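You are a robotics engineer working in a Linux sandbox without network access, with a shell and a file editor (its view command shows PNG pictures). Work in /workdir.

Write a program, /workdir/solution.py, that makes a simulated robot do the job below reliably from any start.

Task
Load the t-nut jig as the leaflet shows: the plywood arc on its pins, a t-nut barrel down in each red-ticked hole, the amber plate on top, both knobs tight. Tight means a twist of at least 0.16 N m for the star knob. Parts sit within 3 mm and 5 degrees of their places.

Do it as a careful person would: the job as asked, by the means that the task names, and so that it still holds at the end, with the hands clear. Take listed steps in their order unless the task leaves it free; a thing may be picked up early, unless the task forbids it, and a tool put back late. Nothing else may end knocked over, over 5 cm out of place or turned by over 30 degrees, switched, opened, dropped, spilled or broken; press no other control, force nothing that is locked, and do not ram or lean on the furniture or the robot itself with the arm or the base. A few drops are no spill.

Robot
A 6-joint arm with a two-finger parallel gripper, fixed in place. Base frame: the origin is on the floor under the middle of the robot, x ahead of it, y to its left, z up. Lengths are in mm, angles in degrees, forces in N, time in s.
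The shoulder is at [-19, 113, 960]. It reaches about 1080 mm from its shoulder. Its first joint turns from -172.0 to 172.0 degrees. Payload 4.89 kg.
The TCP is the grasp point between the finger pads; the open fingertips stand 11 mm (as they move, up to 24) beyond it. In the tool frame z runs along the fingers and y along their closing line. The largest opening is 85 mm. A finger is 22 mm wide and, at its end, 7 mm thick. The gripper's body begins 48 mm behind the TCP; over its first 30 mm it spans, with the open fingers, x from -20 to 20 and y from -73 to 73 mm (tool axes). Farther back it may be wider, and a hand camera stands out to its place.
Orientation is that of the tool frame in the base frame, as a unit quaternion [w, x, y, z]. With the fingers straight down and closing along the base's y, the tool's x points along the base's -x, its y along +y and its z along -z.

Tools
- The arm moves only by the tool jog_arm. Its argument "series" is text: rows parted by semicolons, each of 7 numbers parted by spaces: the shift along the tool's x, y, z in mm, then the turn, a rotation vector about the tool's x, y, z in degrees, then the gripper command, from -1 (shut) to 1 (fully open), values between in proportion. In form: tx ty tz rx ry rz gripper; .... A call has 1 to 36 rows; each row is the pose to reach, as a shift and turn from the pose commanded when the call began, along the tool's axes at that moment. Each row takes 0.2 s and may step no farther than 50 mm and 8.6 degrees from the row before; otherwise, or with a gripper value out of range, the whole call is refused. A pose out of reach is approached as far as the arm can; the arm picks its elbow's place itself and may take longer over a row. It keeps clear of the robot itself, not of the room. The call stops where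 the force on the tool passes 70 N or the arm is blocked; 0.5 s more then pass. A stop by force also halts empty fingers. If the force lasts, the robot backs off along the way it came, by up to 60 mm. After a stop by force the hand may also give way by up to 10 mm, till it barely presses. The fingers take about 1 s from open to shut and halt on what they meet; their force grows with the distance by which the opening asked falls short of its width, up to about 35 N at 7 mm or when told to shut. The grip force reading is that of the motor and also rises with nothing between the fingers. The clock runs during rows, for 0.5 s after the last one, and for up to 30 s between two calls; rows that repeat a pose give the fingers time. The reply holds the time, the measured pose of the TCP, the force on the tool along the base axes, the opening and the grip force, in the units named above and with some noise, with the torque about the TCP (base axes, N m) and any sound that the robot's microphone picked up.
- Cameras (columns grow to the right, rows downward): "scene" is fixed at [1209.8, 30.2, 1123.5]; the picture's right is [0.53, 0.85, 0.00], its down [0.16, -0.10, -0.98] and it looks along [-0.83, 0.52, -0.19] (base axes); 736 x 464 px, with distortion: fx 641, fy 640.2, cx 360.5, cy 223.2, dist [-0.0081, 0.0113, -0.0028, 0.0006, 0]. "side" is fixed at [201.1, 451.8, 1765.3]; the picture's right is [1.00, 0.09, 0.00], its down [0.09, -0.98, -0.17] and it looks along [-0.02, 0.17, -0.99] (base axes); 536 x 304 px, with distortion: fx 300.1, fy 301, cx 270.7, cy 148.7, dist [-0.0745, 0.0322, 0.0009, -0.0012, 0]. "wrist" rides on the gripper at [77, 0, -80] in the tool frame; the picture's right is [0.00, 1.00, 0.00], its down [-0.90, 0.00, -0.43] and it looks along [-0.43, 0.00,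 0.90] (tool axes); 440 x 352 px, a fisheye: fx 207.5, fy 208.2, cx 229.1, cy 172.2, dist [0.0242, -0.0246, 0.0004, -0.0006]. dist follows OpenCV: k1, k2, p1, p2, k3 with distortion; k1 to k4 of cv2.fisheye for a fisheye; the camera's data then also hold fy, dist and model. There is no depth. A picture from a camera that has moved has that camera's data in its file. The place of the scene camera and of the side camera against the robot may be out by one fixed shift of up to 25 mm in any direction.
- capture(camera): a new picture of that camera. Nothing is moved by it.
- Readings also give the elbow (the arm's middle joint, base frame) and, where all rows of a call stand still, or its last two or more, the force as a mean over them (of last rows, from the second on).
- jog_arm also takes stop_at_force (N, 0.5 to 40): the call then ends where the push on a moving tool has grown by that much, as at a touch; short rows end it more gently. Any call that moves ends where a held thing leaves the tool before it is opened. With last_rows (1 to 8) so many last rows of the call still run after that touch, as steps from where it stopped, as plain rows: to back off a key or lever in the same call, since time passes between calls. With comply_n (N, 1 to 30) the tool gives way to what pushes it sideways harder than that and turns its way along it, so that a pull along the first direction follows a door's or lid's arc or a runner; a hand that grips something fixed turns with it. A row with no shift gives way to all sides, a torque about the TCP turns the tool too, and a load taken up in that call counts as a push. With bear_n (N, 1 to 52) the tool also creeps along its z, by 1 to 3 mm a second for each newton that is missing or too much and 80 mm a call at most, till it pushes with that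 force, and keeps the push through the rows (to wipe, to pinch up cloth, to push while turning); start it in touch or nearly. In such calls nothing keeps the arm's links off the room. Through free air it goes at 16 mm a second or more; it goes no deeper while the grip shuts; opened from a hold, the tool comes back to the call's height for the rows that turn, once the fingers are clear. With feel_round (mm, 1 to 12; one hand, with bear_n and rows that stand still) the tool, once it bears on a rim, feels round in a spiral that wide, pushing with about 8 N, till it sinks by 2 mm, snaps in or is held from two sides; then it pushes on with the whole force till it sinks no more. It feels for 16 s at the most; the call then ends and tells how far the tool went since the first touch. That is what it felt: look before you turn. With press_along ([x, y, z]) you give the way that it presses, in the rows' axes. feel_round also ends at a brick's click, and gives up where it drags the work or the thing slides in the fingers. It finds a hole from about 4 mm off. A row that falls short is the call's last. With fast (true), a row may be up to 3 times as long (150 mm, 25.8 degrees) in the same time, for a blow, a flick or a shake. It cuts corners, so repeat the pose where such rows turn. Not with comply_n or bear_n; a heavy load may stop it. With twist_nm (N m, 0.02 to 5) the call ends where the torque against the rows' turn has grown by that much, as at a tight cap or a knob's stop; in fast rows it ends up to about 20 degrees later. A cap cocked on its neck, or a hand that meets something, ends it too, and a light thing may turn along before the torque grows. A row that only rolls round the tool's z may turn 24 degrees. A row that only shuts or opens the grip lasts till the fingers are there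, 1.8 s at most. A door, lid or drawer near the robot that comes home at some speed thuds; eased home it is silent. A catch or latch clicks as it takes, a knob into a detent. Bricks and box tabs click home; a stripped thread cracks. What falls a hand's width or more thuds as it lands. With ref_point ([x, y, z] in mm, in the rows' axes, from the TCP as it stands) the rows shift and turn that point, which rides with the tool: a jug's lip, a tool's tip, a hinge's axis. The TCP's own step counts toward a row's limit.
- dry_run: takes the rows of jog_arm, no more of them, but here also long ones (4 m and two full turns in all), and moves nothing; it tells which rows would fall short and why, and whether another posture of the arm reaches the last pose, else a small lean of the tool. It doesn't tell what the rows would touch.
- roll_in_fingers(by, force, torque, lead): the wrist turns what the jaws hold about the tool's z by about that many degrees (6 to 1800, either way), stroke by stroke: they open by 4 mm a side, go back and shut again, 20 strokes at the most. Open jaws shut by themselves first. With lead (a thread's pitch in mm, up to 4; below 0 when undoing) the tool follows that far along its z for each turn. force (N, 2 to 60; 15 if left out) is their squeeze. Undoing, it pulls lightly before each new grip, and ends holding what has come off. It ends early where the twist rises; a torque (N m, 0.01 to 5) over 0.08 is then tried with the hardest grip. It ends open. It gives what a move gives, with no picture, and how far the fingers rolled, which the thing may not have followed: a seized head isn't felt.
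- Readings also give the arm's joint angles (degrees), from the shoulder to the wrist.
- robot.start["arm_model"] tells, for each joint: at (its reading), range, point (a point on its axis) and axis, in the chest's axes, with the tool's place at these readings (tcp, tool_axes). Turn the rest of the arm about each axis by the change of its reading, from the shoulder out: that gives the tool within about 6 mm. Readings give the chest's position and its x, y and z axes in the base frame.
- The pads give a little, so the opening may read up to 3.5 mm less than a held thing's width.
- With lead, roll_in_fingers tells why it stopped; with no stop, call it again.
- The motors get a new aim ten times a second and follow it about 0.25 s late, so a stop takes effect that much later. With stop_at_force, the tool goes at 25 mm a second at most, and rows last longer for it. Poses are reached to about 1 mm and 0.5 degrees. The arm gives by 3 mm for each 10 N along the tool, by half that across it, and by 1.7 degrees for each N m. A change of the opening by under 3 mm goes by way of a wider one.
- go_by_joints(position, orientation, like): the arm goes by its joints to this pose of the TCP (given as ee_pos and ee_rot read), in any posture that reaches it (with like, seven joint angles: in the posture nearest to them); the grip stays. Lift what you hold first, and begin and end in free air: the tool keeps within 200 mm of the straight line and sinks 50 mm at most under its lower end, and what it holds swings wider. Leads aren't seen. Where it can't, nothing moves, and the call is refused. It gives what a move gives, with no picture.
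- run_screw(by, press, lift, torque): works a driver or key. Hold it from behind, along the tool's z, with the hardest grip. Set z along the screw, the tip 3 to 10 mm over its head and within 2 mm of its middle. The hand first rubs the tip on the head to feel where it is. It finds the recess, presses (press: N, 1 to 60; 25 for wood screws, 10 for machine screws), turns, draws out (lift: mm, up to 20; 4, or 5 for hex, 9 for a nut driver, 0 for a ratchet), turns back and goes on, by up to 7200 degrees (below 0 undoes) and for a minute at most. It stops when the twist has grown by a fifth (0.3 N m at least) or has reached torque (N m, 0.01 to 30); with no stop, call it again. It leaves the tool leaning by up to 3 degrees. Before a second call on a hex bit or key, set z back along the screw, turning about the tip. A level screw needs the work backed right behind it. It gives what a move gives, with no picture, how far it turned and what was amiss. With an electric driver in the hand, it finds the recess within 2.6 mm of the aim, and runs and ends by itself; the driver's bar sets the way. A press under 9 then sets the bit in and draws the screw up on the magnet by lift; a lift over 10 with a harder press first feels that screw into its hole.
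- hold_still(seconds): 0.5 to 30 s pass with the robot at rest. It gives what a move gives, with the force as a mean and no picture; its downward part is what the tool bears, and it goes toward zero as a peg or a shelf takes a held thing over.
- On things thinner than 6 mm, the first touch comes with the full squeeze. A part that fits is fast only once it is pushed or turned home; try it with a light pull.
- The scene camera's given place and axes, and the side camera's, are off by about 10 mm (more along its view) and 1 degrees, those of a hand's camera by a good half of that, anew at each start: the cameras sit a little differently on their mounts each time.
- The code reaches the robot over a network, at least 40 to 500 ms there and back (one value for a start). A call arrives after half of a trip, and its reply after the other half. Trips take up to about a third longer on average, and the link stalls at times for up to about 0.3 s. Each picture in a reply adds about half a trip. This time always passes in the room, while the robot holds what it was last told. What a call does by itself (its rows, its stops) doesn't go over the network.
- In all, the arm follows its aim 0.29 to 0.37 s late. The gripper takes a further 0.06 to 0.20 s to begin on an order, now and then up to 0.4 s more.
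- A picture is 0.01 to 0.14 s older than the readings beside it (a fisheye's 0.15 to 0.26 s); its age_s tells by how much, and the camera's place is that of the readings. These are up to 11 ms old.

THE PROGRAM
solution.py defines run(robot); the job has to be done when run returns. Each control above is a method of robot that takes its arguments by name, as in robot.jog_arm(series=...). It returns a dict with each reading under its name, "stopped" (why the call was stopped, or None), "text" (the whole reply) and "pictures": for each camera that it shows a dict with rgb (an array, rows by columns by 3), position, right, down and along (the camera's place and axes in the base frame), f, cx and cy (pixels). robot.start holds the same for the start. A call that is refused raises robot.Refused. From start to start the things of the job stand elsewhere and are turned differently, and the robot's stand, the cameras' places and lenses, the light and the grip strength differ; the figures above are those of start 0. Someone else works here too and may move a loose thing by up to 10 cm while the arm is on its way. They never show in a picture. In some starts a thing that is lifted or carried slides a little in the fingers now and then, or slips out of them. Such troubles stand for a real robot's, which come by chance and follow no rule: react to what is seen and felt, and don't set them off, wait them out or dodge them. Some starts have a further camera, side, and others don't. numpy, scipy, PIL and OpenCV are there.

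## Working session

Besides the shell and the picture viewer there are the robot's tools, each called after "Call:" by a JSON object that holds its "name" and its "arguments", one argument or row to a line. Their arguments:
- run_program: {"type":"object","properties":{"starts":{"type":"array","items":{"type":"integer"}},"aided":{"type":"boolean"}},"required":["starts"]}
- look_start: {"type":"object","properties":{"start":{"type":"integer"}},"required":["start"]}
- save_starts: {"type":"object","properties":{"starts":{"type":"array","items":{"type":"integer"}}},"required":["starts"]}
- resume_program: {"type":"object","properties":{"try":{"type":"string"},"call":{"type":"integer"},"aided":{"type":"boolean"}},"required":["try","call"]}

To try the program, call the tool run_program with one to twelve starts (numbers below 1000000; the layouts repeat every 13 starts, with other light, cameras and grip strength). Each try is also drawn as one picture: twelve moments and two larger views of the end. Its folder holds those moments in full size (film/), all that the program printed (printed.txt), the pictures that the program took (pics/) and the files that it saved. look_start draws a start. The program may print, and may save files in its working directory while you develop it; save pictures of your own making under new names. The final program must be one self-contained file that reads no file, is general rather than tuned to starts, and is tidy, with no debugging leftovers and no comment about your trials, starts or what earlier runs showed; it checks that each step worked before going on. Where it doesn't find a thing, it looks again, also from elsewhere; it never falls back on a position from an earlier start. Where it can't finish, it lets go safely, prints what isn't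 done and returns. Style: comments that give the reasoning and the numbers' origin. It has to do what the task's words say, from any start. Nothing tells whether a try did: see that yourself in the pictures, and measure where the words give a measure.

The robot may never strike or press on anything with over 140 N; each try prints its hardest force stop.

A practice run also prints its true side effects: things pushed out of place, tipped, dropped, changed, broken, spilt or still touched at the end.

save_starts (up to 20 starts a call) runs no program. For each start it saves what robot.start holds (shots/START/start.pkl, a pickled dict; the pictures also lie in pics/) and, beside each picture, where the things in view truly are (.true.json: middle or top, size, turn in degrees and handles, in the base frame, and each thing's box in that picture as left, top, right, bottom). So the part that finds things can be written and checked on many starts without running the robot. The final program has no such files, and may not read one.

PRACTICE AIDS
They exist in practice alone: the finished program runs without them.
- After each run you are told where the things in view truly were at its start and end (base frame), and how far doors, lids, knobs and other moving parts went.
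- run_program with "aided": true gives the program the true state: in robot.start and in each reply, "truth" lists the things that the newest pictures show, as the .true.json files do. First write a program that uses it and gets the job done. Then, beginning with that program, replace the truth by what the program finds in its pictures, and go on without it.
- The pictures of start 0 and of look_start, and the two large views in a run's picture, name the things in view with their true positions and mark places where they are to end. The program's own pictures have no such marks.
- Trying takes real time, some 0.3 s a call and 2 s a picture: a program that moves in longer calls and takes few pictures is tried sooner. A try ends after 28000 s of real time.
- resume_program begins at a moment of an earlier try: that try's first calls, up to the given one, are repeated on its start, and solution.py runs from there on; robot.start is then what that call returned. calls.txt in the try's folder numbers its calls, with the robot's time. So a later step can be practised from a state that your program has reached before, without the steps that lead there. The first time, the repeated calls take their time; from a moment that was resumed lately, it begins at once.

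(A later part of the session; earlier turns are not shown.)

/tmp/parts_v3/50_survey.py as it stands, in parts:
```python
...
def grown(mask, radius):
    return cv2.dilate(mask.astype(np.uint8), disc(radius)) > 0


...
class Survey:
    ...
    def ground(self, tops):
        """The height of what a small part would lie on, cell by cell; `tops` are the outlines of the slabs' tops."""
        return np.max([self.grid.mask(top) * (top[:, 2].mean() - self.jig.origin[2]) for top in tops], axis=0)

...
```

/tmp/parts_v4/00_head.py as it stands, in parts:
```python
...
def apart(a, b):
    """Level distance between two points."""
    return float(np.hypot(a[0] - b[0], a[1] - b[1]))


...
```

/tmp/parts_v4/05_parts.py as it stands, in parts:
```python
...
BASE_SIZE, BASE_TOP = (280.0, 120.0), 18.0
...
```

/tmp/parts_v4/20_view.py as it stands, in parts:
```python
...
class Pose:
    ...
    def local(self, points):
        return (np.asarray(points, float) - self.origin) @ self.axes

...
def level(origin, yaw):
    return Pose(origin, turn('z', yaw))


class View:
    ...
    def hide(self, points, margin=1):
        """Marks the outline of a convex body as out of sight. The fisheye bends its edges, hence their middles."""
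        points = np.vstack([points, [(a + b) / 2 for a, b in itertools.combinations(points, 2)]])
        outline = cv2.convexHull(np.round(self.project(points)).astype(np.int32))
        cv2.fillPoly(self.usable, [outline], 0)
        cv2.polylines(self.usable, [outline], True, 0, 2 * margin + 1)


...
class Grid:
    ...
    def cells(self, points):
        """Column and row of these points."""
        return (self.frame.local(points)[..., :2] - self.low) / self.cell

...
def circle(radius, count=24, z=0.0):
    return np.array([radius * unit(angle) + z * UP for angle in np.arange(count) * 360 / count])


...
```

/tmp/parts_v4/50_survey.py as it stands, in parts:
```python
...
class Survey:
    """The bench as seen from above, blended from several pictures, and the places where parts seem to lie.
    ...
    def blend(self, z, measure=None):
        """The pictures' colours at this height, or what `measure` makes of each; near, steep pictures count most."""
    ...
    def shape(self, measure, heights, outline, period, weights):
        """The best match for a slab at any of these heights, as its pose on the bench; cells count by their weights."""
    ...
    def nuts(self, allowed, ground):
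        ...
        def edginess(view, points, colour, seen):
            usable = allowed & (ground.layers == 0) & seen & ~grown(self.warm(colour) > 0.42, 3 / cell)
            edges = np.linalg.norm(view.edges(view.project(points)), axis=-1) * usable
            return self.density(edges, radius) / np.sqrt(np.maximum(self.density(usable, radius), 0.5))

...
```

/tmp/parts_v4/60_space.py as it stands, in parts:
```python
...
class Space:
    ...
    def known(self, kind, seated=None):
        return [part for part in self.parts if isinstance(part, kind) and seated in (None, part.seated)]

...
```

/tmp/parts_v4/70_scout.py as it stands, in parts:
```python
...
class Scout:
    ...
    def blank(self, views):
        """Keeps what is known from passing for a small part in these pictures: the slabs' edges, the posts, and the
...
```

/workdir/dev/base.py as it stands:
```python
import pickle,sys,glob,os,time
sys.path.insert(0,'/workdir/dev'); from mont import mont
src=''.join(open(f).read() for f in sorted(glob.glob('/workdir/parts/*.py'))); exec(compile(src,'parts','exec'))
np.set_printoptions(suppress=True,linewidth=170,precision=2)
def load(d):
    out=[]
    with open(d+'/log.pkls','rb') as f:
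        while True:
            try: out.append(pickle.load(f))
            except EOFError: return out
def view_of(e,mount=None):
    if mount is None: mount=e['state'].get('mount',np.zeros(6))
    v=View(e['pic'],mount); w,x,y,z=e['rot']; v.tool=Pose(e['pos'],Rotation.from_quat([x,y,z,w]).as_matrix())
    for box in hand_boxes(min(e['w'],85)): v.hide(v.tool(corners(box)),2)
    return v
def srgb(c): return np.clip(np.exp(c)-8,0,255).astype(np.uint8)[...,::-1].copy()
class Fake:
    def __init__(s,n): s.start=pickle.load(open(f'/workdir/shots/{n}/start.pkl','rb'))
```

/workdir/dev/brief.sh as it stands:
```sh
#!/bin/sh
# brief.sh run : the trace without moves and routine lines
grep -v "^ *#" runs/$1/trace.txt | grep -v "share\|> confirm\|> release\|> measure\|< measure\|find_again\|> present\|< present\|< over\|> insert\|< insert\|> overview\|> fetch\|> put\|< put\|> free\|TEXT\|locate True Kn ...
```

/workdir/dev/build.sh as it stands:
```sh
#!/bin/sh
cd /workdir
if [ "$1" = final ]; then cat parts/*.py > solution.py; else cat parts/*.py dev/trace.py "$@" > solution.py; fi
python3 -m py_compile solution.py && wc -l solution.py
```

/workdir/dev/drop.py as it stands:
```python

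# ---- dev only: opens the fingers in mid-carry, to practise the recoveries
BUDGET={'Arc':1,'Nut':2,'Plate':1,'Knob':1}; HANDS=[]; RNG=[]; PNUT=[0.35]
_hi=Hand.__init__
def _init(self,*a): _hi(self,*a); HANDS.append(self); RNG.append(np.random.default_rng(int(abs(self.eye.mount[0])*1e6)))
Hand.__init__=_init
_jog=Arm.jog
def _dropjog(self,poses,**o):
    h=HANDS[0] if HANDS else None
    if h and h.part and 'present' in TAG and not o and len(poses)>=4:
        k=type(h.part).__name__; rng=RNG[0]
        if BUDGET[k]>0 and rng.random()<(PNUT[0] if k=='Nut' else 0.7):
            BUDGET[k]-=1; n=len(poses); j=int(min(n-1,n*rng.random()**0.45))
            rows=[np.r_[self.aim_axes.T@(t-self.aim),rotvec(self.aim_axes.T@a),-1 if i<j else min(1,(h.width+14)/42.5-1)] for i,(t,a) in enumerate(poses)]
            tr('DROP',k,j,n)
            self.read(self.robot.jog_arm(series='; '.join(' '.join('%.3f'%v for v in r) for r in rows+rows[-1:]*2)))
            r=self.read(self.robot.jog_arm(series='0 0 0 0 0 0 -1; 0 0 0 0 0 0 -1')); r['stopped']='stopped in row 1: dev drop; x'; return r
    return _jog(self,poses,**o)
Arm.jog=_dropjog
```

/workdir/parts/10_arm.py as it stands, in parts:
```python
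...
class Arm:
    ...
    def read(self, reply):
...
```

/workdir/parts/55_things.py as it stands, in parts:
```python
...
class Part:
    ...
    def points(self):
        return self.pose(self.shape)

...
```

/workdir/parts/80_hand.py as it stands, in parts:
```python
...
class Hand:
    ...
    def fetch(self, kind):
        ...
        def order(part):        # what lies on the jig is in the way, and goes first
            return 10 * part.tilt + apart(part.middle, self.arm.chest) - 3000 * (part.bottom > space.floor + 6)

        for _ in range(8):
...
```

```bash
cd /workdir; f(){ sh dev/brief.sh $1 150 | grep -v "strayed\|< grasp\|< fetch\|CAND knobs\|locate True Plate\|locate True Nut.*/0 s[3-6].*tilt 0\|< load\|< set_down\|> set_down\|<! insert\|<! present dev\|< free\|^\[\|> take_stock"; }; f 019_start54 | tail -n +6 | cut -c1-125 | head -120
```

```text
CAND nuts (350,721) (341,637) (179,578) (246,889) (314,570) (785,933) (612,649) (630,651) (594,651) (648,651) (677,637) (821,
< locate False Nut@[617.05 638.74 759.35]/109 s8.62 yaw -41.9 TRUE [341.0, 636.0, 748.0] yaw -61.0 tilt 0 3s
< locate False Nut@[617.51 641.75 756.01]/67 s4.04 yaw -39.1 TRUE [341.0, 636.0, 748.0] yaw -61.0 tilt 0 7s
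< locate False Nut@[635.02 643.22 757.71]/68 s4.73 yaw -39.6 TRUE [352.0, 720.0, 748.0] yaw 42.0 tilt 0 4s
< locate False Nut@[640.01 643.96 765.09]/111 s3.44 yaw -37.8 TRUE [352.0, 720.0, 748.0] yaw 42.0 tilt 0 8s
< locate False Nut@[597.66 645.5 760.32]/85 s5.70 yaw 132.7 TRUE [352.0, 720.0, 748.0] yaw 42.0 tilt 0 5s
< locate False Nut@[592.75 638.6 761.33]/121 s7.14 yaw 85.0 TRUE [341.0, 636.0, 748.0] yaw -61.0 tilt 0 7s
< locate False Nut@[653.01 647.04 754.36]/65 s6.95 yaw -94.5 TRUE [352.0, 720.0, 748.0] yaw 42.0 tilt 0 3s
< locate False Nut@[654.37 642.93 758.8 ]/75 s5.33 yaw -178.1 TRUE [352.0, 720.0, 748.0] yaw 42.0 tilt 0 7s
< locate False Nut@[681.15 631.79 761.43]/144 s12.89 yaw 88.0 TRUE [341.0, 636.0, 748.0] yaw -61.0 tilt 0 5s
< locate False Nut@[676.76 635.62 758.14]/81 s7.75 yaw 20.5 TRUE [352.0, 720.0, 748.0] yaw 42.0 tilt 0 8s
< locate True Nut@[261.47 887.05 747.28]/61 s17.85 yaw -13.0 TRUE [247.0, 886.0, 748.0] yaw 160.0 tilt 0 5s
< locate False Nut@[255.7 886.98 746.53]/63 s11.84 yaw 7.6 TRUE [247.0, 886.0, 748.0] yaw 160.0 tilt 0 3s
< take_stock False 598s
> grasp Arc@[127.69 679.26 746.8 ]/0 s1.00 P([127.55 693.57 760.13]) 75.00
< release Arc@[349.28 813.36 764.99]/0 s1.00 5s
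> load_nuts Arc@[349.64 813.42 764.96]/0 s1.00
> load Nut P([304.07 801.99 765.76])
CAND nuts (351,721) (341,637) (246,889) (180,578) (314,571) (614,651) (632,651) (650,651) (596,651) (677,637) (789,931) (818,
< locate False Nut@[618.03 643.49 759.76]/94 s5.36 yaw -44.9 TRUE [352.0, 720.0, 748.0] yaw 42.0 tilt 0 8s
< locate False Nut@[610.84 647.92 760.96]/114 s4.04 yaw 144.4 TRUE [352.0, 720.0, 748.0] yaw 42.0 tilt 0 12s
< locate False Nut@[638.84 644.1 757.5 ]/68 s5.26 yaw -39.2 TRUE [352.0, 720.0, 748.0] yaw 42.0 tilt 0 3s
< locate False Nut@[633.63 647.8 754.25]/179 s3.93 yaw -167.6 TRUE [352.0, 720.0, 748.0] yaw 42.0 tilt 0 11s
< locate False Nut@[655.23 647.23 754.12]/64 s5.13 yaw -89.0 TRUE [352.0, 720.0, 748.0] yaw 42.0 tilt 0 5s
< locate False Nut@[654.99 643.37 759.46]/75 s5.25 yaw 179.9 TRUE [352.0, 720.0, 748.0] yaw 42.0 tilt 0 10s
< locate False Nut@[604.12 644.73 753.98]/65 s6.39 yaw -90.1 TRUE [352.0, 720.0, 748.0] yaw 42.0 tilt 0 3s
< locate False Nut@[594.88 643.76 761.23]/83 s7.02 yaw 89.2 TRUE [341.0, 636.0, 748.0] yaw -61.0 tilt 0 8s
< locate False Nut@[681.43 633.35 759.22]/142 s14.72 yaw 83.3 TRUE [341.0, 636.0, 748.0] yaw -61.0 tilt 0 6s
< locate False Nut@[676.31 636.49 760.24]/95 s9.51 yaw -60.0 TRUE [352.0, 720.0, 748.0] yaw 42.0 tilt 0 9s
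< take_stock False 390s
> grasp Nut@[179.49 578.09 747.26]/0 s50.82 P([179.45 578.09 773.62]) 34.00
DROP Nut 6 7
CAND nuts (305,720) (350,721) (341,637) (246,888) (315,570) (614,651) (632,652) (650,652) (668,654) (596,651) (792,931) (818,
< locate True Nut@[303.46 721.97 747.11]/180 s23.58 yaw 170.7 TRUE [304.0, 721.0, 748.0] yaw -169.0 tilt 180 1s
< locate True Nut@[303.89 721.61 747.11]/179 s24.09 yaw 178.2 TRUE [304.0, 721.0, 748.0] yaw -169.0 tilt 180 2s
< locate False Nut@[661.75 648.3 753.77]/64 s5.47 yaw -88.4 TRUE [352.0, 720.0, 748.0] yaw 42.0 tilt 0 4s
< locate False Nut@[661.69 642.99 757.76]/78 s6.76 yaw -176.8 TRUE [352.0, 720.0, 748.0] yaw 42.0 tilt 0 7s
< locate False Nut@[610.76 643.37 760.72]/167 s5.64 yaw 127.2 TRUE [341.0, 636.0, 748.0] yaw -61.0 tilt 0 3s
< locate False Nut@[601.47 638.43 759.07]/82 s6.54 yaw 89.8 TRUE [341.0, 636.0, 748.0] yaw -61.0 tilt 0 10s
< locate False Nut@[635.36 644.97 757.12]/64 s5.15 yaw -89.2 TRUE [352.0, 720.0, 748.0] yaw 42.0 tilt 0 3s
< locate False Nut@[637.73 639.29 758.81]/76 s5.86 yaw -177.8 TRUE [341.0, 636.0, 748.0] yaw -61.0 tilt 0 7s
< locate False Nut@[648.72 659.16 762.84]/114 s7.12 yaw -93.6 TRUE [352.0, 720.0, 748.0] yaw 42.0 tilt 0 3s
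< locate False Nut@[650. 659.48 762.05]/114 s3.55 yaw -89.9 TRUE [352.0, 720.0, 748.0] yaw 42.0 tilt 0 7s
< locate True Nut@[261.94 888.36 747.96]/62 s15.24 yaw -8.8 TRUE [247.0, 886.0, 748.0] yaw 160.0 tilt 0 5s
< locate False Nut@[255.78 886.74 746.53]/63 s10.77 yaw 5.4 TRUE [247.0, 886.0, 748.0] yaw 160.0 tilt 0 2s
< locate False Nut@[601.08 643.6 756.28]/65 s6.74 yaw -88.8 TRUE [341.0, 636.0, 748.0] yaw -61.0 tilt 0 4s
< locate False Nut@[600.34 640.98 763.85]/112 s5.36 yaw 87.1 TRUE [341.0, 636.0, 748.0] yaw -61.0 tilt 0 8s
< locate True Nut@[318.24 732.63 748.14]/66 s17.97 yaw -86.9 TRUE [304.0, 721.0, 748.0] yaw -169.0 tilt 180 3s
< locate False Nut@[311.27 732.02 746.53]/63 s10.05 yaw -77.5 TRUE [304.0, 721.0, 748.0] yaw -169.0 tilt 180 3s
< take_stock False 411s
> grasp Nut@[315.49 564.11 747.39]/0 s51.02 P([315.45 564.11 773.74]) 34.00
DROP Nut 4 6
CAND nuts (311,723) (350,721) (339,639) (246,889) (330,732) (612,649) (630,651) (648,651) (594,651) (677,637) (747,931) (294,
< locate True Nut@[303.57 722.07 747.11]/180 s31.20 yaw -170.0 TRUE [304.0, 722.0, 748.0] yaw -174.0 tilt 180 1s
< locate True Nut@[304.11 721.27 747.11]/180 s26.98 yaw -172.6 TRUE [304.0, 722.0, 748.0] yaw -174.0 tilt 180 3s
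< locate True Nut@[321.22 731.06 746.53]/63 s21.16 yaw -98.3 TRUE [319.0, 730.0, 747.0] yaw -171.0 tilt 63 1s
< locate True Nut@[318.27 731.24 746.53]/63 s23.36 yaw -102.4 TRUE [319.0, 730.0, 747.0] yaw -171.0 tilt 63 2s
< locate True Nut@[302.43 728.32 747.71]/44 s22.06 yaw 111.9 TRUE [304.0, 722.0, 748.0] yaw -174.0 tilt 180 4s
< locate True Nut@[304.01 721.6 747.11]/180 s25.02 yaw -178.6 TRUE [304.0, 722.0, 748.0] yaw -174.0 tilt 180 3s
< locate False Nut@[618.62 643.66 757.44]/68 s5.05 yaw -41.6 TRUE [352.0, 720.0, 748.0] yaw 42.0 tilt 0 5s
< locate False Nut@[614.03 649.9 761.82]/97 s6.19 yaw 89.7 TRUE [352.0, 720.0, 748.0] yaw 42.0 tilt 0 10s
< locate True Nut@[298.01 723.53 746.53]/63 s17.79 yaw 113.7 TRUE [304.0, 722.0, 748.0] yaw -174.0 tilt 180 1s
< locate True Nut@[303.78 721.89 747.11]/180 s23.47 yaw -179.0 TRUE [304.0, 722.0, 748.0] yaw -174.0 tilt 180 2s
< locate False Nut@[634.71 644.09 760.94]/94 s5.37 yaw -38.7 TRUE [352.0, 720.0, 748.0] yaw 42.0 tilt 0 3s
< locate False Nut@[631.22 647.78 755.46]/66 s4.07 yaw 139.8 TRUE [352.0, 720.0, 748.0] yaw 42.0 tilt 0 8s
< locate True Nut@[673.21 639.62 758.77]/97 s18.67 yaw 91.2 TRUE [352.0, 720.0, 748.0] yaw 42.0 tilt 0 5s
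< locate False Nut@[679.92 638.88 760.57]/144 s8.46 yaw -47.2 TRUE [352.0, 720.0, 748.0] yaw 42.0 tilt 0 6s
< locate True Nut@[645.04 651.77 762. ]/97 s16.39 yaw 90.1 TRUE [352.0, 720.0, 748.0] yaw 42.0 tilt 0 3s
< locate False Nut@[648.26 651.32 758.5 ]/97 s6.68 yaw 89.7 TRUE [352.0, 720.0, 748.0] yaw 42.0 tilt 0 9s
< locate False Nut@[598.2 642.4 758.05]/68 s5.17 yaw -39.8 TRUE [341.0, 636.0, 748.0] yaw -61.0 tilt 0 3s
< locate False Nut@[590.83 643.88 754.71]/177 s3.11 yaw -175.8 TRUE [341.0, 636.0, 748.0] yaw -61.0 tilt 0 8s
< take_stock False 425s
> grasp Nut@[340.6 636.32 747.14]/0 s53.30 P([340.56 636.32 773.49]) 34.00
< release Nut@[303.92 801.36 773.14]/0 s53.30 2s
> load Nut P([294.36 825.39 765.76])
CAND nuts (311,724) (350,721) (246,889) (330,733) (789,931) (612,651) (630,651) (648,652) (677,637) (666,652) (816,925) (758,
< locate True Nut@[303.52 722.1 747.11]/180 s37.84 yaw 178.0 TRUE [304.0, 722.0, 748.0] yaw -174.0 tilt 180 1s
< locate True Nut@[303.48 721.9 747.11]/179 s29.83 yaw -171.6 TRUE [304.0, 722.0, 748.0] yaw -174.0 tilt 180 3s
< locate True Nut@[321.53 730.04 746.53]/63 s17.56 yaw -108.4 TRUE [319.0, 730.0, 747.0] yaw -171.0 tilt 63 1s
< locate True Nut@[318.33 731.16 746.53]/63 s23.43 yaw -100.4 TRUE [319.0, 730.0, 747.0] yaw -171.0 tilt 63 2s
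< locate True Nut@[669.3 654.35 761.19]/97 s16.47 yaw 90.0 TRUE [352.0, 720.0, 748.0] yaw 42.0 tilt 0 3s
< locate False Nut@[668.57 654.15 759.82]/97 s6.82 yaw 90.2 TRUE [352.0, 720.0, 748.0] yaw 42.0 tilt 0 8s
< locate False Nut@[238.11 889.21 746.53]/63 s14.37 yaw 159.6 TRUE [247.0, 886.0, 748.0] yaw 160.0 tilt 0 1s
< locate False Nut@[296.2 719.22 746.53]/63 s14.29 yaw -80.1 TRUE [304.0, 722.0, 748.0] yaw -174.0 tilt 180 1s
< locate True Nut@[304.36 721.19 747.11]/180 s23.44 yaw -174.2 TRUE [304.0, 722.0, 748.0] yaw -174.0 tilt 180 3s
< locate True Nut@[362.07 728.98 745.6 ]/43 s17.95 yaw -96.5 TRUE [352.0, 720.0, 748.0] yaw 42.0 tilt 0 4s
< locate True Nut@[359.55 722.91 746.53]/63 s15.23 yaw 17.4 TRUE [352.0, 720.0, 748.0] yaw 42.0 tilt 0 2s
< take_stock False 284s
> grasp Nut@[351.46 719.93 747.18]/0 s54.07 P([351.42 719.93 773.53]) 34.00
< release Nut@[294.69 825.48 773.28]/0 s54.07 4s
> load Nut P([349.63 823.75 765.76])
CAND nuts (311,723) (246,889) (329,735) (612,649) (630,651) (648,651) (594,651) (677,637) (291,732) (818,925) (17,850) (267,8
< locate True Nut@[303.64 722.15 747.11]/180 s35.40 yaw 178.4 TRUE [304.0, 722.0, 748.0] yaw -174.0 tilt 180 1s
< locate True Nut@[303.59 721.83 747.11]/179 s29.70 yaw -168.6 TRUE [304.0, 722.0, 748.0] yaw -174.0 tilt 180 2s
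< locate True Nut@[322.34 731.95 747.11]/179 s16.53 yaw -170.4 TRUE [319.0, 730.0, 747.0] yaw -171.0 tilt 63 1s
< locate True Nut@[318.5 731.16 746.53]/63 s22.21 yaw -101.6 TRUE [319.0, 730.0, 747.0] yaw -171.0 tilt 63 2s
< take_stock True 160s
> grasp Nut@[ 14.59 844.3 746.95]/0 s52.34 P([ 14.55 844.3 773.31]) 34.00
< release Nut@[349.85 823.8 773.15]/0 s52.34 4s
> load Nut P([349.62 849.09 765.76])
> grasp Nut@[246.78 885.99 747.1 ]/0 s51.39 P([246.75 889.99 773.46]) 34.00
< release Nut@[349.01 849.42 773.01]/0 s51.39 2s
> load Nut P([395.22 802.04 765.76])
> grasp Nut@[318.5 731.16 746.53]/63 s22.21 P([318.27 730.03 768.1 ]) 34.00
< release Nut@[362.74 674.74 747.57]/38 s22.21 3s
< locate True Nut@[358.26 670.32 746.53]/63 s38.49 yaw 70.1 TRUE [359.0, 670.0, 747.0] yaw 3.0 tilt 63 1s
< locate True Nut@[358.49 670.32 746.53]/63 s29.84 yaw 68.3 TRUE [359.0, 670.0, 747.0] yaw 3.0 tilt 63 4s
> grasp Nut@[358.49 670.32 746.53]/63 s29.84 P([356.21 664.59 769.09]) 34.00
< release Nut@[290.11 624.68 747.91]/0 s29.84 3s
> grasp Nut@[289.46 626.39 746.83]/0 s53.21 P([289.43 626.39 773.19]) 34.00
< release Nut@[395.19 802.38 773.03]/0 s53.21 7s
> load Nut P([404.91 825.46 765.76])
> grasp Nut@[303.59 721.83 747.11]/179 s29.70 P([319.34 717.62 768.95]) 20.00
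< release Nut@[335.62 670.3 749.34]/94 s29.70 4s
< locate True Nut@[330.79 665.88 746.53]/63 s21.41 yaw -122.0 TRUE [326.0, 668.0, 747.0] yaw -11.0 tilt 62 1s
< locate True Nut@[325.38 669.08 746.53]/62 s22.45 yaw -129.2 TRUE [326.0, 668.0, 747.0] yaw -11.0 tilt 62 2s
> grasp Nut@[325.38 669.08 746.53]/62 s22.45 P([333.48 679.01 767.92]) 34.00
< release Nut@[338.24 672.67 747.92]/2 s22.45 3s
> grasp Nut@[337.95 672.16 747.11]/0 s50.14 P([337.92 672.16 773.46]) 34.00
< release Nut@[404.88 825.13 773.51]/0 s50.14 4s
```

```bash
cd /workdir && sh dev/brief.sh 019_start47 170 | grep -B12 -A8 "no room or no reach" | head -60; for s in 42 44 45 47 50 51 54; do echo $s $(grep -c "locate False Nut" runs/019_start$s/trace.txt) $(grep -c "locate False Knob" runs/019_start$s/trace.txt) $(grep -c "> take_stock" runs/019_start$s/trace.txt) $(grep -c "take_stock False" runs/019_start$s/trace.txt) $(grep -c "> shove" runs/019_start$s/trace.txt); done
```

```text
> grasp Nut@[469.34 577.37 747.27]/0 s51.72 P([469.3 577.37 773.63]) 34.00
< strayed [P([469.65 577.08 739.53]) 0.47] of P([469.3 577.37 739.62]) rel P([ 0.35 -0.3 -0.1 ]) TRUE [470.0, 577.0, 748.0] yaw -59.0 tilt 0 0s
< strayed [P([469.7 577.27 739.55]) 0.42] of P([469.3 577.37 739.62]) rel P([ 0.4 -0.11 -0.08]) TRUE [470.0, 577.0, 748.0] yaw -59.0 tilt 0 0s
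< strayed [P([706.17 353.79 792.13]) 0.85] of P([706.69 354.09 791.52]) rel P([-0.42 -0.42 0.61]) TRUE [707.0, 354.0, 800.0] yaw -75.0 tilt 0 0s
< release Nut@[706.23 352.97 773.17]/0 s51.72 2s
< strayed [P([706.21 353.42 765.88]) 0.49] of P([706.32 352.98 765.71]) rel P([-0.39 0.23 0.17]) TRUE [706.0, 353.0, 774.0] yaw -75.0 tilt 0 0s
< load Nut@[706.35 352.96 773.36]/0 s51.72 31s
> load Nut P([705.11 287.47 765.71])
> grasp Nut@[588.21 612.61 747.05]/0 s52.24 P([588.17 612.61 773.41]) 34.00
< strayed [P([588.53 612.63 739.32]) 0.37] of P([588.17 612.61 739.4 ]) rel P([ 0.36 0.02 -0.09]) TRUE [588.0, 612.0, 748.0] yaw -115.0 tilt 0 0s
< strayed [P([588.66 612.67 739.34]) 0.50] of P([588.17 612.61 739.4 ]) rel P([ 0.49 0.06 -0.06]) TRUE [588.0, 612.0, 748.0] yaw -115.0 tilt 0 0s
< strayed [P([707.58 288.01 796.94]) 4.46] of P([706.59 288.37 792.6 ]) rel P([ 1. -0.35 4.33]) TRUE [707.0, 289.0, 801.0] yaw -115.0 tilt 1 0s
<! over the hand has no room or no reach there
<! present the hand has no room or no reach there
<! insert the hand has no room or no reach there
> set_down 
< release Nut@[590.91 219.91 751.95]/2 s52.24 3s
> take_stock 
< locate True Plate@[749.49 83.8 745.06]/0 s0.87 yaw -18.4 TRUE [750.0, 84.0, 745.0] yaw 162.0 tilt 0 1s
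CAND knobs (873,238) (829,308) (560,355) (582,428) (624,290) (581,334) (560,408) (602,450) (699,215) (645,269) (540,447) (482,460)
CAND nuts (590,222) (699,422) (806,48) (793,61) (781,73) (768,86) (819,35) (681,433) (710,404) (663,445) (739,368) (785,324) (629,608) (592,201) (647,459) (722,385) (570,
< locate True Nut@[589.02 220.26 747.08]/0 s54.60 yaw -0.0 TRUE [589.0, 220.0, 748.0] yaw -115.0 tilt 0 1s
< locate True Nut@[700.58 426.06 746.48]/63 s20.82 yaw 65.8 TRUE [701.0, 426.0, 747.0] yaw -50.0 tilt 63 1s
42 4 0 4 0 0
44 0 0 6 0 0
45 8 0 6 0 0
47 3 0 8 0 0
50 34 0 5 0 0
51 0 0 6 0 0
54 44 0 6 5 0
```

```bash
cd /workdir && cat dev/f3.py | head -50; cat > /tmp/m2.py <<'EOF'
exec(open('/workdir/dev/base.py').read())
ims=[]
for d in sys.argv[2:]:
    d,_,k=d.partition(':'); k=int(k or 0)
    L=load(d); jig=level(*L[-1]['state']['jig']); E=[e for e in L if e['tag'].endswith(('survey','take_stock'))][8*k:8*k+8]; V=[view_of(e) for e in E]
    T=list({tuple(t['centre']):t for e in E for t in e['truth']}.values()); S=Survey(V,jig)
    im=srgb(S.blend(10.))
    im[~S.on_bench]//=2
    for t in T:
        if 'long t-nut' in t['name']:
            cv2.circle(im,tuple(np.round(S.grid.cells(np.array(t['centre'],float))).astype(int)),14,(0,0,255),1)
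    ims.append(cv2.resize(im[::-1].copy(),None,fx=1.5,fy=1.5))
    for e in E[:2]: ims.append(e['pic']['rgb'][...,2::-1].copy())
cv2.imwrite(sys.argv[1],np.vstack([ims[0],np.pad(np.hstack(ims[1:3]),((0,0),(0,ims[0].shape[1]-880),(0,0)))]))
EOF
python3 /tmp/m2.py v/a.png runs/019_start54:1
```

```text
# offline: candidate search on all logged surveys of runs; slabs and seated parts come from the truth
exec(open('/workdir/dev/base.py').read())
DUMP=[]
for d in sys.argv[1:]:
    L=load(d); jig=level(*L[-1]['state']['jig']); EE=[e for e in L if e['tag'].endswith(('survey','take_stock'))]
    space=Space(None,jig); sc=Scout(None,jig,space); last=None
    for k in range(0,len(EE)//8):
        E=EE[8*k:8*k+8]; T=list({tuple(t['centre']):t for e in E for t in e['truth']}.values())
        key=sorted(tuple(np.round(np.array(t['centre'])/4)) for t in T)
        if key==last: continue
        last=key
        V=[view_of(e) for e in E]; space.parts=[]
        tt=lambda n:[t for t in T if n in t['name']]
        arc=tt('plywood arc')[0]; seated=apart(arc['centre'],Arc(Pose(jig(18*UP),jig.axes)).middle)<8 and arc['tilt']<2
        loose=[]
        if seated:
            p=Arc(Pose(jig(18*UP),jig.axes)); p.seated=True; space.parts.append(p)
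        for t in tt('long t-nut'):
            if seated and abs(t['centre'][2]-774.5)<1.6 and t['tilt']<5:
                p=Nut(level(np.array(t['centre'])-7.65*UP,0)); p.seated=True; space.parts.append(p)
            else: loose.append(t)
        pl=tt('amber')[0]
        if apart(pl['centre'],jig((0,12,0)))<4 and pl['tilt']<2 and pl['centre'][2]<790:
            p=Plate(Pose(jig((0,12,41.6)),jig.axes)); p.seated=True; space.parts.append(p)
        for v,steel in itertools.product(V,space.posts+[n.points[::4] for n in space.known(Nut)]): v.hide(steel)
        S=Survey(V,jig); msg=[]
        def measure(slab):
            t=tt('plywood arc' if isinstance(slab,Arc) else 'amber')[0]; e=apart(slab.middle,t['centre']); dy=wrap(slab.pose.yaw-t['yaw'],180)
            msg.append('%s e%.0f/%.0f'%(type(slab).__name__,e,dy))
            if e<25 and abs(dy)<12: return True
            space.parts.remove(slab); return False
        sc.measure=measure; sc.find_slabs(S)
        g=sc.ground(); allowed=sc.open_bench.copy()
        for s in jig(SCREWS): allowed&=~sc.grid.mask(s+circle(7.))
        for p in space.known(Round): allowed&=~sc.grid.mask(p.middle+circle(11))
        K=S.knobs(allowed,g)
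        for t in tt('star knob'): allowed&=~sc.grid.mask(np.array(t['centre'])+circle(27.5))
        N=S.nuts(allowed,g)
        def rank(P,t):
            dd=[apart(p,t['centre']) for p in P]; i=int(np.argmin(dd)) if dd else -1
            return '%s%d/%.0f'%('J' if t['centre'][2]>757 else '',i,dd[i] if dd else 999)
        print(d[-7:],k,*msg,'| K',len(K),*[rank(K,t) for t in tt('star knob')],'| N',len(N),*[rank(N,t) for t in loose],flush=True)
```

View /workdir/v/a.png

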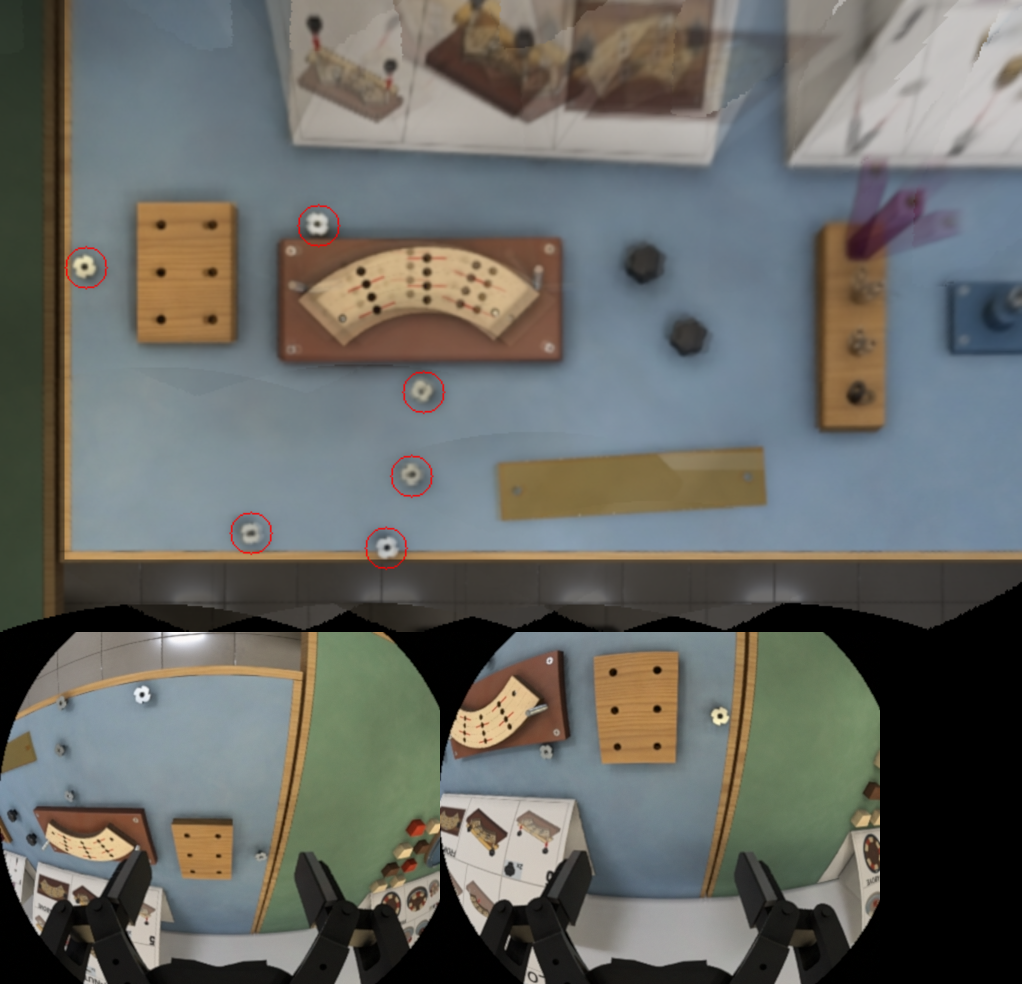

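```bash
cd /workdir && python3 - <<'EOF'
p='dev/f3.py'; s=open(p).read()
s=s.replace("        for v,steel in itertools.product(V,space.posts+[n.points[::4] for n in space.known(Nut)]): v.hide(steel)\n","")
s=s.replace("        g=sc.ground();","        sc.blank(V); g=sc.ground();")
s=s.replace("    for k in range(0,len(EE)//8):","    for k in range(0,min(len(EE)//8,int(os.environ.get('K',99)))):")
open(p,'w').write(s)
p='parts/50_survey.py'; s=open(p).read()
s=s.replace('''            usable = allowed & (ground.layers == 0) & seen & ~grown(self.warm(colour) > 0.42, 3 / cell)
''','''            # Wood is warm over longer stretches than a nut that mirrors a lamp.
            warm, stretch = self.warm(colour) > 0.42, np.ones((1, int(32 / cell)), bool)
            wood = ndimage.binary_opening(warm, stretch) | ndimage.binary_opening(warm, stretch.T)
            usable = allowed & (ground.layers == 0) & seen & ~grown(wood, 3 / cell)
''')
open(p,'w').write(s)
EOF
(python3 dev/f3.py runs/019_start54 runs/019_start50 runs/019_start45 runs/019_start44 runs/018_start39 > /tmp/o1 2>&1 &  python3 dev/f3.py runs/019_start47 runs/019_start51 runs/019_start42 runs/018_start40 runs/018_start43 runs/018_start48 runs/018_start46 runs/018_start49 > /tmp/o2 2>&1; wait); cat /tmp/o1 /tmp/o2
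```

```text
start54 0 Arc e2/-1 Plate e2/-1 | K 9 0/3 1/1 | N 17 1/1 2/1 3/1 5/6 4/3 0/3
start54 1 Plate e2/-1 | K 10 1/1 0/1 | N 17 1/1 2/1 4/1 5/7 3/3 0/1
start54 2 Plate e2/-1 | K 9 1/3 0/1 | N 17 2/1 3/1 0/2 5/6 4/2 1/3
start54 3 Plate e2/-1 | K 12 1/3 0/1 | N 17 2/3 3/2 0/9 0/8 4/3 1/3
start54 4 Plate e2/-1 | K 12 0/3 1/1 | N 17 2/0 0/9 0/8 3/3 1/3
start54 5 Plate e2/-1 | K 11 0/2 1/1 | N 17 1/2 0/9 0/8 2/3
start50 0 Arc e2/0 Plate e1/-1 | K 10 1/2 0/1 | N 17 4/1 1/3 3/2 0/2 5/3 2/2
start50 1 Plate e1/-1 | K 12 1/2 0/1 | N 17 1/3 2/2 0/2 3/2
start50 2 Plate e1/-1 | K 9 1/2 0/1 | N 15 2/3 0/2 1/0 J1/87
start50 3 Plate e1/-1 | K 10 1/1 0/1 | N 16 1/3 J6/2 0/2 J6/51
start50 4 Plate e1/-1 | K 9 1/1 0/1 | N 11 0/4 J5/2
start45 0 Arc e3/1 Plate e2/-1 | K 3 0/2 1/1 | N 13 3/1 0/3 2/2 4/2 1/2 5/2
start45 1 Plate e2/-1 | K 11 0/2 1/1 | N 13 4/2 3/1 2/2 1/3 0/2
start45 2 Plate e2/-1 | K 12 0/2 1/1 | N 13 0/2 2/1 5/3 1/1
start45 3 Plate e2/-1 | K 10 0/2 1/1 | N 14 0/2 1/2 3/2 J4/2
start45 4 Plate e2/-1 | K 12 0/2 1/1 | N 13 1/1 0/4 2/2
start45 5 Plate e2/-1 | K 12 0/2 1/1 | N 13 2/2 0/4 1/6
start44 0 Arc e3/2 Plate e1/-1 | K 8 1/2 0/1 | N 17 3/0 4/0 0/1 5/0 1/1 2/1
start44 1 Plate e1/-1 | K 9 1/2 0/1 | N 17 1/1 2/0 0/1 4/0 3/1 5/9
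start44 3 Plate e1/-1 | K 7 1/1 0/1 | N 17 J1/3 0/6
start44 4 Plate e1/-1 | K 8 1/2 0/2 | N 17 J1/4 0/10
start44 5 Plate e1/-1 | K 7 1/1 0/1 | N 17 0/6
start39 0 Arc e2/1 Plate e2/-0 | K 11 1/1 0/2 | N 12 3/3 5/2 4/4 2/5 0/3 1/1
start47 0 Arc e2/-0 Plate e2/-0 | K 7 0/2 1/1 | N 17 2/3 1/2 4/3 3/2 0/3 5/6
start47 1 Plate e2/-0 | K 8 1/1 0/1 | N 17 0/3 2/2 J8/5 1/2 3/3 4/7
start47 2 Plate e2/-0 | K 8 0/2 1/2 | N 17 0/3 1/2 2/5 3/3 4/6
start47 3 Plate e2/-0 | K 12 0/2 1/1 | N 17 1/3 0/6
start47 4 Plate e2/-0 | K 9 0/2 1/1 | N 17 0/3
start47 5 Plate e2/-0 | K 10 0/2 1/1 | N 17 J0/2
start47 6 Plate e2/-0 | K 9 0/2 1/2 | N 17 0/3
start47 7 Plate e2/-0 | K 11 0/2 1/1 | N 17 J2/1
start51 0 Arc e2/0 Plate e1/-1 | K 7 1/1 0/2 | N 15 3/2 5/1 2/2 4/2 0/3 1/3
start51 1 Plate e1/-1 | K 12 1/1 0/2 | N 17 J5/3 1/1 3/1 2/2 0/3
start51 2 Plate e1/-1 | K 11 1/1 0/2 | N 16 J5/2 2/2 3/2 0/3 1/3
start51 3 Plate e1/-1 | K 6 1/3 0/2 | N 16 J5/2 2/1 3/1 1/3 0/3
start51 4 Plate e1/-1 | K 10 1/3 0/2 | N 16 J5/2 2/1 3/1 0/2 1/2
start51 5 Plate e1/-1 | K 10 1/1 0/2 | N 15 4/5 2/2 3/2 1/3 0/3
start42 0 Arc e2/-1 Plate e3/-0 | K 11 0/2 1/1 | N 17 0/3 5/1 1/3 3/0 4/2 2/1
start42 1 Plate e3/-0 | K 12 0/2 1/1 | N 17 0/3 1/3 2/2 J3/1
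start42 2 Plate e3/-0 | K 11 0/2 1/1 | N 17 1/3 0/1 2/2 J6/2
start42 3 Plate e3/-0 | K 12 0/2 1/1 | N 17 1/3 0/3 3/2 2/2
start40 0 Arc e3/1 Plate e2/-0 | K 9 0/1 1/1 | N 17 4/0 2/2 5/5 3/5 1/3 0/3
start40 1 Arc e2/-0 Plate e2/-0 | K 11 0/2 1/1 | N 15 3/0 4/2 2/1 5/5 1/1 0/2
start40 2 Plate e2/-0 | K 9 0/1 1/1 | N 11 2/0 1/1 3/6 0/2 J4/3
start40 4 Plate e2/-0 | K 9 1/2 0/1 | N 5 J0/3
start43 0 Arc e3/-2 Plate e2/1 | K 12 0/1 1/1 | N 17 5/5 1/2 2/0 4/5 0/1 3/5
start43 1 Plate e2/1 | K 8 0/2 1/2 | N 17 4/5 1/2 2/1 5/5 0/1 3/5
start43 2 | K 8 1/1 0/1 | N 7
start48 0 Arc e1/-0 Plate e1/1 | K 10 1/1 0/2 | N 16 4/1 0/1 1/1 3/2 2/0 5/4
start46 0 Arc e3/-2 Plate e2/1 | K 8 1/0 0/1 | N 15 3/2 2/0 5/4 0/2 1/2 4/2
start46 1 Plate e2/-0 | K 10 1/1 0/1 | N 13
start49 0 Arc e2/1 Plate e2/1 | K 8 1/2 0/1 | N 15 5/1 0/1 1/1 3/1 4/2 2/1
start49 1 Plate e2/1 | K 10 0/1 1/1 | N 12 5/4 2/3 1/1 0/1 3/2 4/1
start49 2 Plate e2/1 | K 9 0/1 1/1 | N 13 4/1 0/3 3/1 1/1 J5/1 2/1
start49 3 | K 12 1/1 0/2 | N 9
```

```bash
cd /workdir && f(){ sh dev/brief.sh $1 150 | grep -v "strayed\|< grasp\|< fetch\|CAND knobs\|locate True Plate\|locate True Nut.*/0 s[3-6].*tilt 0\|< load\|< set_down\|> set_down\|<! insert\|<! present dev\|< free\|^\[\|> take_stock\|locate False"; }; f 019_start50 | tail -n +6 | cut -c1-125 | head -90
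```

```text
CAND nuts (498,443) (822,415) (425,601) (494,345) (642,578) (549,309) (691,233) (677,246) (664,259) (652,272) (639,285) (484,
< take_stock True 256s
> grasp Arc@[372.39 449.87 747.02]/0 s1.00 P([386.63 451.29 760.35]) 75.00
< release Arc@[681.09 398.77 765.22]/0 s1.00 5s
> load_nuts Arc@[680.85 398.65 765.36]/0 s1.00
> load Nut P([640.55 422.79 766.16])
> grasp Nut@[492.65 344.63 747.27]/0 s51.67 P([492.62 344.63 773.63]) 34.00
< release Nut@[640.86 422.67 773.68]/0 s51.67 5s
> load Nut P([650.24 446.21 766.16])
> grasp Nut@[547.2 307.04 747.56]/0 s51.64 P([547.16 307.04 773.92]) 34.00
< release Nut@[649.9 446.45 774.06]/0 s51.64 5s
> load Nut P([688.16 405.96 766.16])
> grasp Nut@[496.02 441.02 747.56]/0 s53.08 P([495.98 441.02 773.92]) 34.00
DROP Nut 1 5
CAND nuts (541,427) (822,415) (642,578) (423,599) (691,233) (678,245) (665,258) (653,271) (640,283) (666,717) (820,436) (621,
< locate True Nut@[542.44 427.47 746.93]/63 s25.00 yaw 157.2 TRUE [542.0, 428.0, 747.0] yaw 36.0 tilt 63 1s
< locate True Nut@[542.31 428.04 746.39]/58 s22.48 yaw 154.9 TRUE [542.0, 428.0, 747.0] yaw 36.0 tilt 63 10s
< take_stock True 232s
> grasp Nut@[424.93 599.22 747.32]/0 s54.04 P([424.89 599.22 773.68]) 34.00
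DROP Nut 6 9
CAND nuts (642,578) (542,428) (822,415) (677,244) (691,230) (664,257) (652,270) (639,282) (621,578) (820,436) (1095,151) (671
< locate True Nut@[545.5 426.53 750.95]/161 s22.99 yaw 165.1 TRUE [542.0, 428.0, 747.0] yaw 36.0 tilt 63 3s
< locate True Nut@[542.62 428.6 747.33]/61 s20.05 yaw 153.7 TRUE [542.0, 428.0, 747.0] yaw 36.0 tilt 63 10s
< locate True Nut@[699.52 223.16 754.97]/63 s18.25 yaw -135.5 TRUE [641.0, 423.0, 774.0] yaw 24.0 tilt 0 4s
< locate True Nut@[649.48 291.66 759.56]/64 s16.72 yaw -141.0 TRUE [641.0, 423.0, 774.0] yaw 24.0 tilt 0 10s
< locate True Nut@[632.99 576.6 747.51]/180 s15.85 yaw -172.1 TRUE [640.0, 577.0, 748.0] yaw 136.0 tilt 0 3s
< locate True Nut@[1100.38 160.52 746.93]/63 s16.11 yaw -137.4 TRUE [821.0, 413.0, 748.0] yaw 81.0 tilt 0 1s
< take_stock True 443s
> grasp Nut@[640.39 577.17 747.43]/0 s57.28 P([640.35 577.17 773.79]) 34.00
DROP Nut 4 5
CAND nuts (542,426) (822,415) (690,232) (677,244) (664,257) (652,270) (679,444) (682,761) (1061,440) (668,722) (1044,160) (10
< locate True Nut@[542.75 427.52 746.93]/63 s24.02 yaw 161.7 TRUE [542.0, 428.0, 747.0] yaw 36.0 tilt 63 1s
< locate True Nut@[542.65 428.35 747.33]/61 s22.24 yaw 155.7 TRUE [542.0, 428.0, 747.0] yaw 36.0 tilt 63 11s
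< locate True Nut@[689.25 231.62 757.54]/63 s19.00 yaw -135.1 TRUE [641.0, 423.0, 774.0] yaw 24.0 tilt 0 4s
< locate True Nut@[642.57 269.25 754.23]/63 s16.98 yaw -134.4 TRUE [641.0, 423.0, 774.0] yaw 24.0 tilt 0 7s
< locate True Nut@[678.18 708.44 746.93]/63 s18.53 yaw 129.0 TRUE [650.0, 446.0, 774.0] yaw 89.0 tilt 0 4s
< take_stock True 440s
> grasp Nut@[677.04 443.17 780.37]/0 s48.21 P([677.01 443.17 806.72]) 34.00
< release Nut@[688.2 405.66 773.57]/0 s48.21 3s
> load Nut P([706.06 423.89 766.16])
> grasp Nut@[821.14 413.33 747.22]/0 s53.38 P([821.1 413.33 773.58]) 34.00
< release Nut@[706.15 423.8 773.32]/0 s53.38 2s
> load Nut P([705.04 358.37 766.16])
> grasp Nut@[542.65 428.35 747.33]/61 s22.24 P([535.22 421.22 765.32]) 33.41
< release Nut@[486.02 393.12 746.95]/61 s22.24 2s
< locate True Nut@[485.8 392.43 746.93]/62 s23.84 yaw 172.4 TRUE [485.0, 393.0, 747.0] yaw 51.0 tilt 63 2s
< locate True Nut@[485.69 393.36 746.93]/63 s29.41 yaw 173.8 TRUE [485.0, 393.0, 747.0] yaw 51.0 tilt 63 3s
> grasp Nut@[485.69 393.36 746.93]/63 s29.41 P([491.82 392.69 769.49]) 34.00
< release Nut@[454.34 359.03 747.88]/0 s29.41 2s
> grasp Nut@[454.46 358.97 747.44]/0 s53.50 P([454.43 358.97 773.79]) 34.00
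DROP Nut 3 7
CAND nuts (569,352) (678,245) (691,233) (665,258) (653,271) (627,438) (1044,155) (770,276) (682,763) (669,725)
< locate True Nut@[568.39 355.31 745.53]/63 s30.16 yaw 138.3 TRUE [568.0, 356.0, 747.0] yaw -106.0 tilt 62 4s
< locate True Nut@[568.28 355.57 746.03]/60 s23.60 yaw 139.2 TRUE [568.0, 356.0, 747.0] yaw -106.0 tilt 62 8s
< locate True Nut@[626.27 441.67 782.66]/178 s22.20 yaw 171.9 TRUE [628.0, 440.0, 785.0] yaw 16.0 tilt 155 3s
< locate True Nut@[626.97 441.01 782.55]/14 s18.48 yaw -56.6 TRUE [628.0, 440.0, 785.0] yaw 16.0 tilt 155 8s
< locate True Nut@[698.49 226.57 756.15]/63 s17.61 yaw -134.8 TRUE [688.0, 406.0, 774.0] yaw 170.0 tilt 0 4s
< locate True Nut@[641.22 272.28 755.38]/63 s18.24 yaw -133.5 TRUE [568.0, 356.0, 747.0] yaw -106.0 tilt 62 4s
< take_stock True 412s
> grasp Nut@[626.97 441.01 782.55]/14 s18.48 P([624.13 445.33 808.37]) 34.00
< release Nut@[488.06 393.27 749.47]/0 s18.48 3s
< locate True Nut@[487.66 393.26 747.51]/179 s24.77 yaw -177.0 TRUE [488.0, 393.0, 748.0] yaw -68.0 tilt 180 1s
< locate True Nut@[487.41 392.49 747.51]/180 s24.02 yaw 179.8 TRUE [488.0, 393.0, 748.0] yaw -68.0 tilt 180 2s
> grasp Nut@[568.28 355.57 746.03]/60 s23.60 P([569.81 354.24 768.85]) 34.00
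< release Nut@[505.93 308.47 748.14]/14 s23.60 3s
> grasp Nut@[508.07 310.55 747.46]/0 s55.60 P([508.03 310.55 773.82]) 34.00
< release Nut@[705.12 358.09 773.77]/0 s55.60 4s
> load Nut P([728.44 368.08 766.16])
> grasp Nut@[487.41 392.49 747.51]/180 s24.02 P([491.66 376.78 769.35]) 20.00
< release Nut@[486. 390.02 751.51]/92 s24.02 3s
< locate True Nut@[480.54 388.95 746.93]/63 s21.38 yaw -119.6 TRUE [477.0, 393.0, 747.0] yaw 160.0 tilt 63 1s
< locate True Nut@[477.01 393.13 746.93]/63 s26.24 yaw -129.4 TRUE [477.0, 393.0, 747.0] yaw 160.0 tilt 63 2s
> grasp Nut@[477.01 393.13 746.93]/63 s26.24 P([480.92 397.9 769.49]) 34.00
< release Nut@[403.53 409.36 747.75]/0 s26.24 2s
> grasp Nut@[403.55 409.48 747.39]/0 s53.61 P([403.51 409.48 773.74]) 34.00
< release Nut@[728.51 367.92 773.79]/0 s53.61 3s
```

```bash
cd /workdir && python3 - <<'EOF'
p='parts/80_hand.py'; s=open(p).read()
s=s.replace('''            return 10 * part.tilt + apart(part.middle, self.arm.chest) - 3000 * (part.bottom > space.floor + 6)
''','''            on_jig = np.all(2 * np.abs(self.scout.jig.local(part.middle)[:2]) < BASE_SIZE)
            return 10 * part.tilt + apart(part.middle, self.arm.chest) - 3000 * on_jig
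''')
open(p,'w').write(s)
EOF
cat > dev/dropbig.py <<'EOF'
BUDGET.update(Arc=2,Nut=0,Plate=2,Knob=2)
EOF
sh dev/build.sh dev/drop.py dev/dropbig.py
```

```text
1979 solution.py
```

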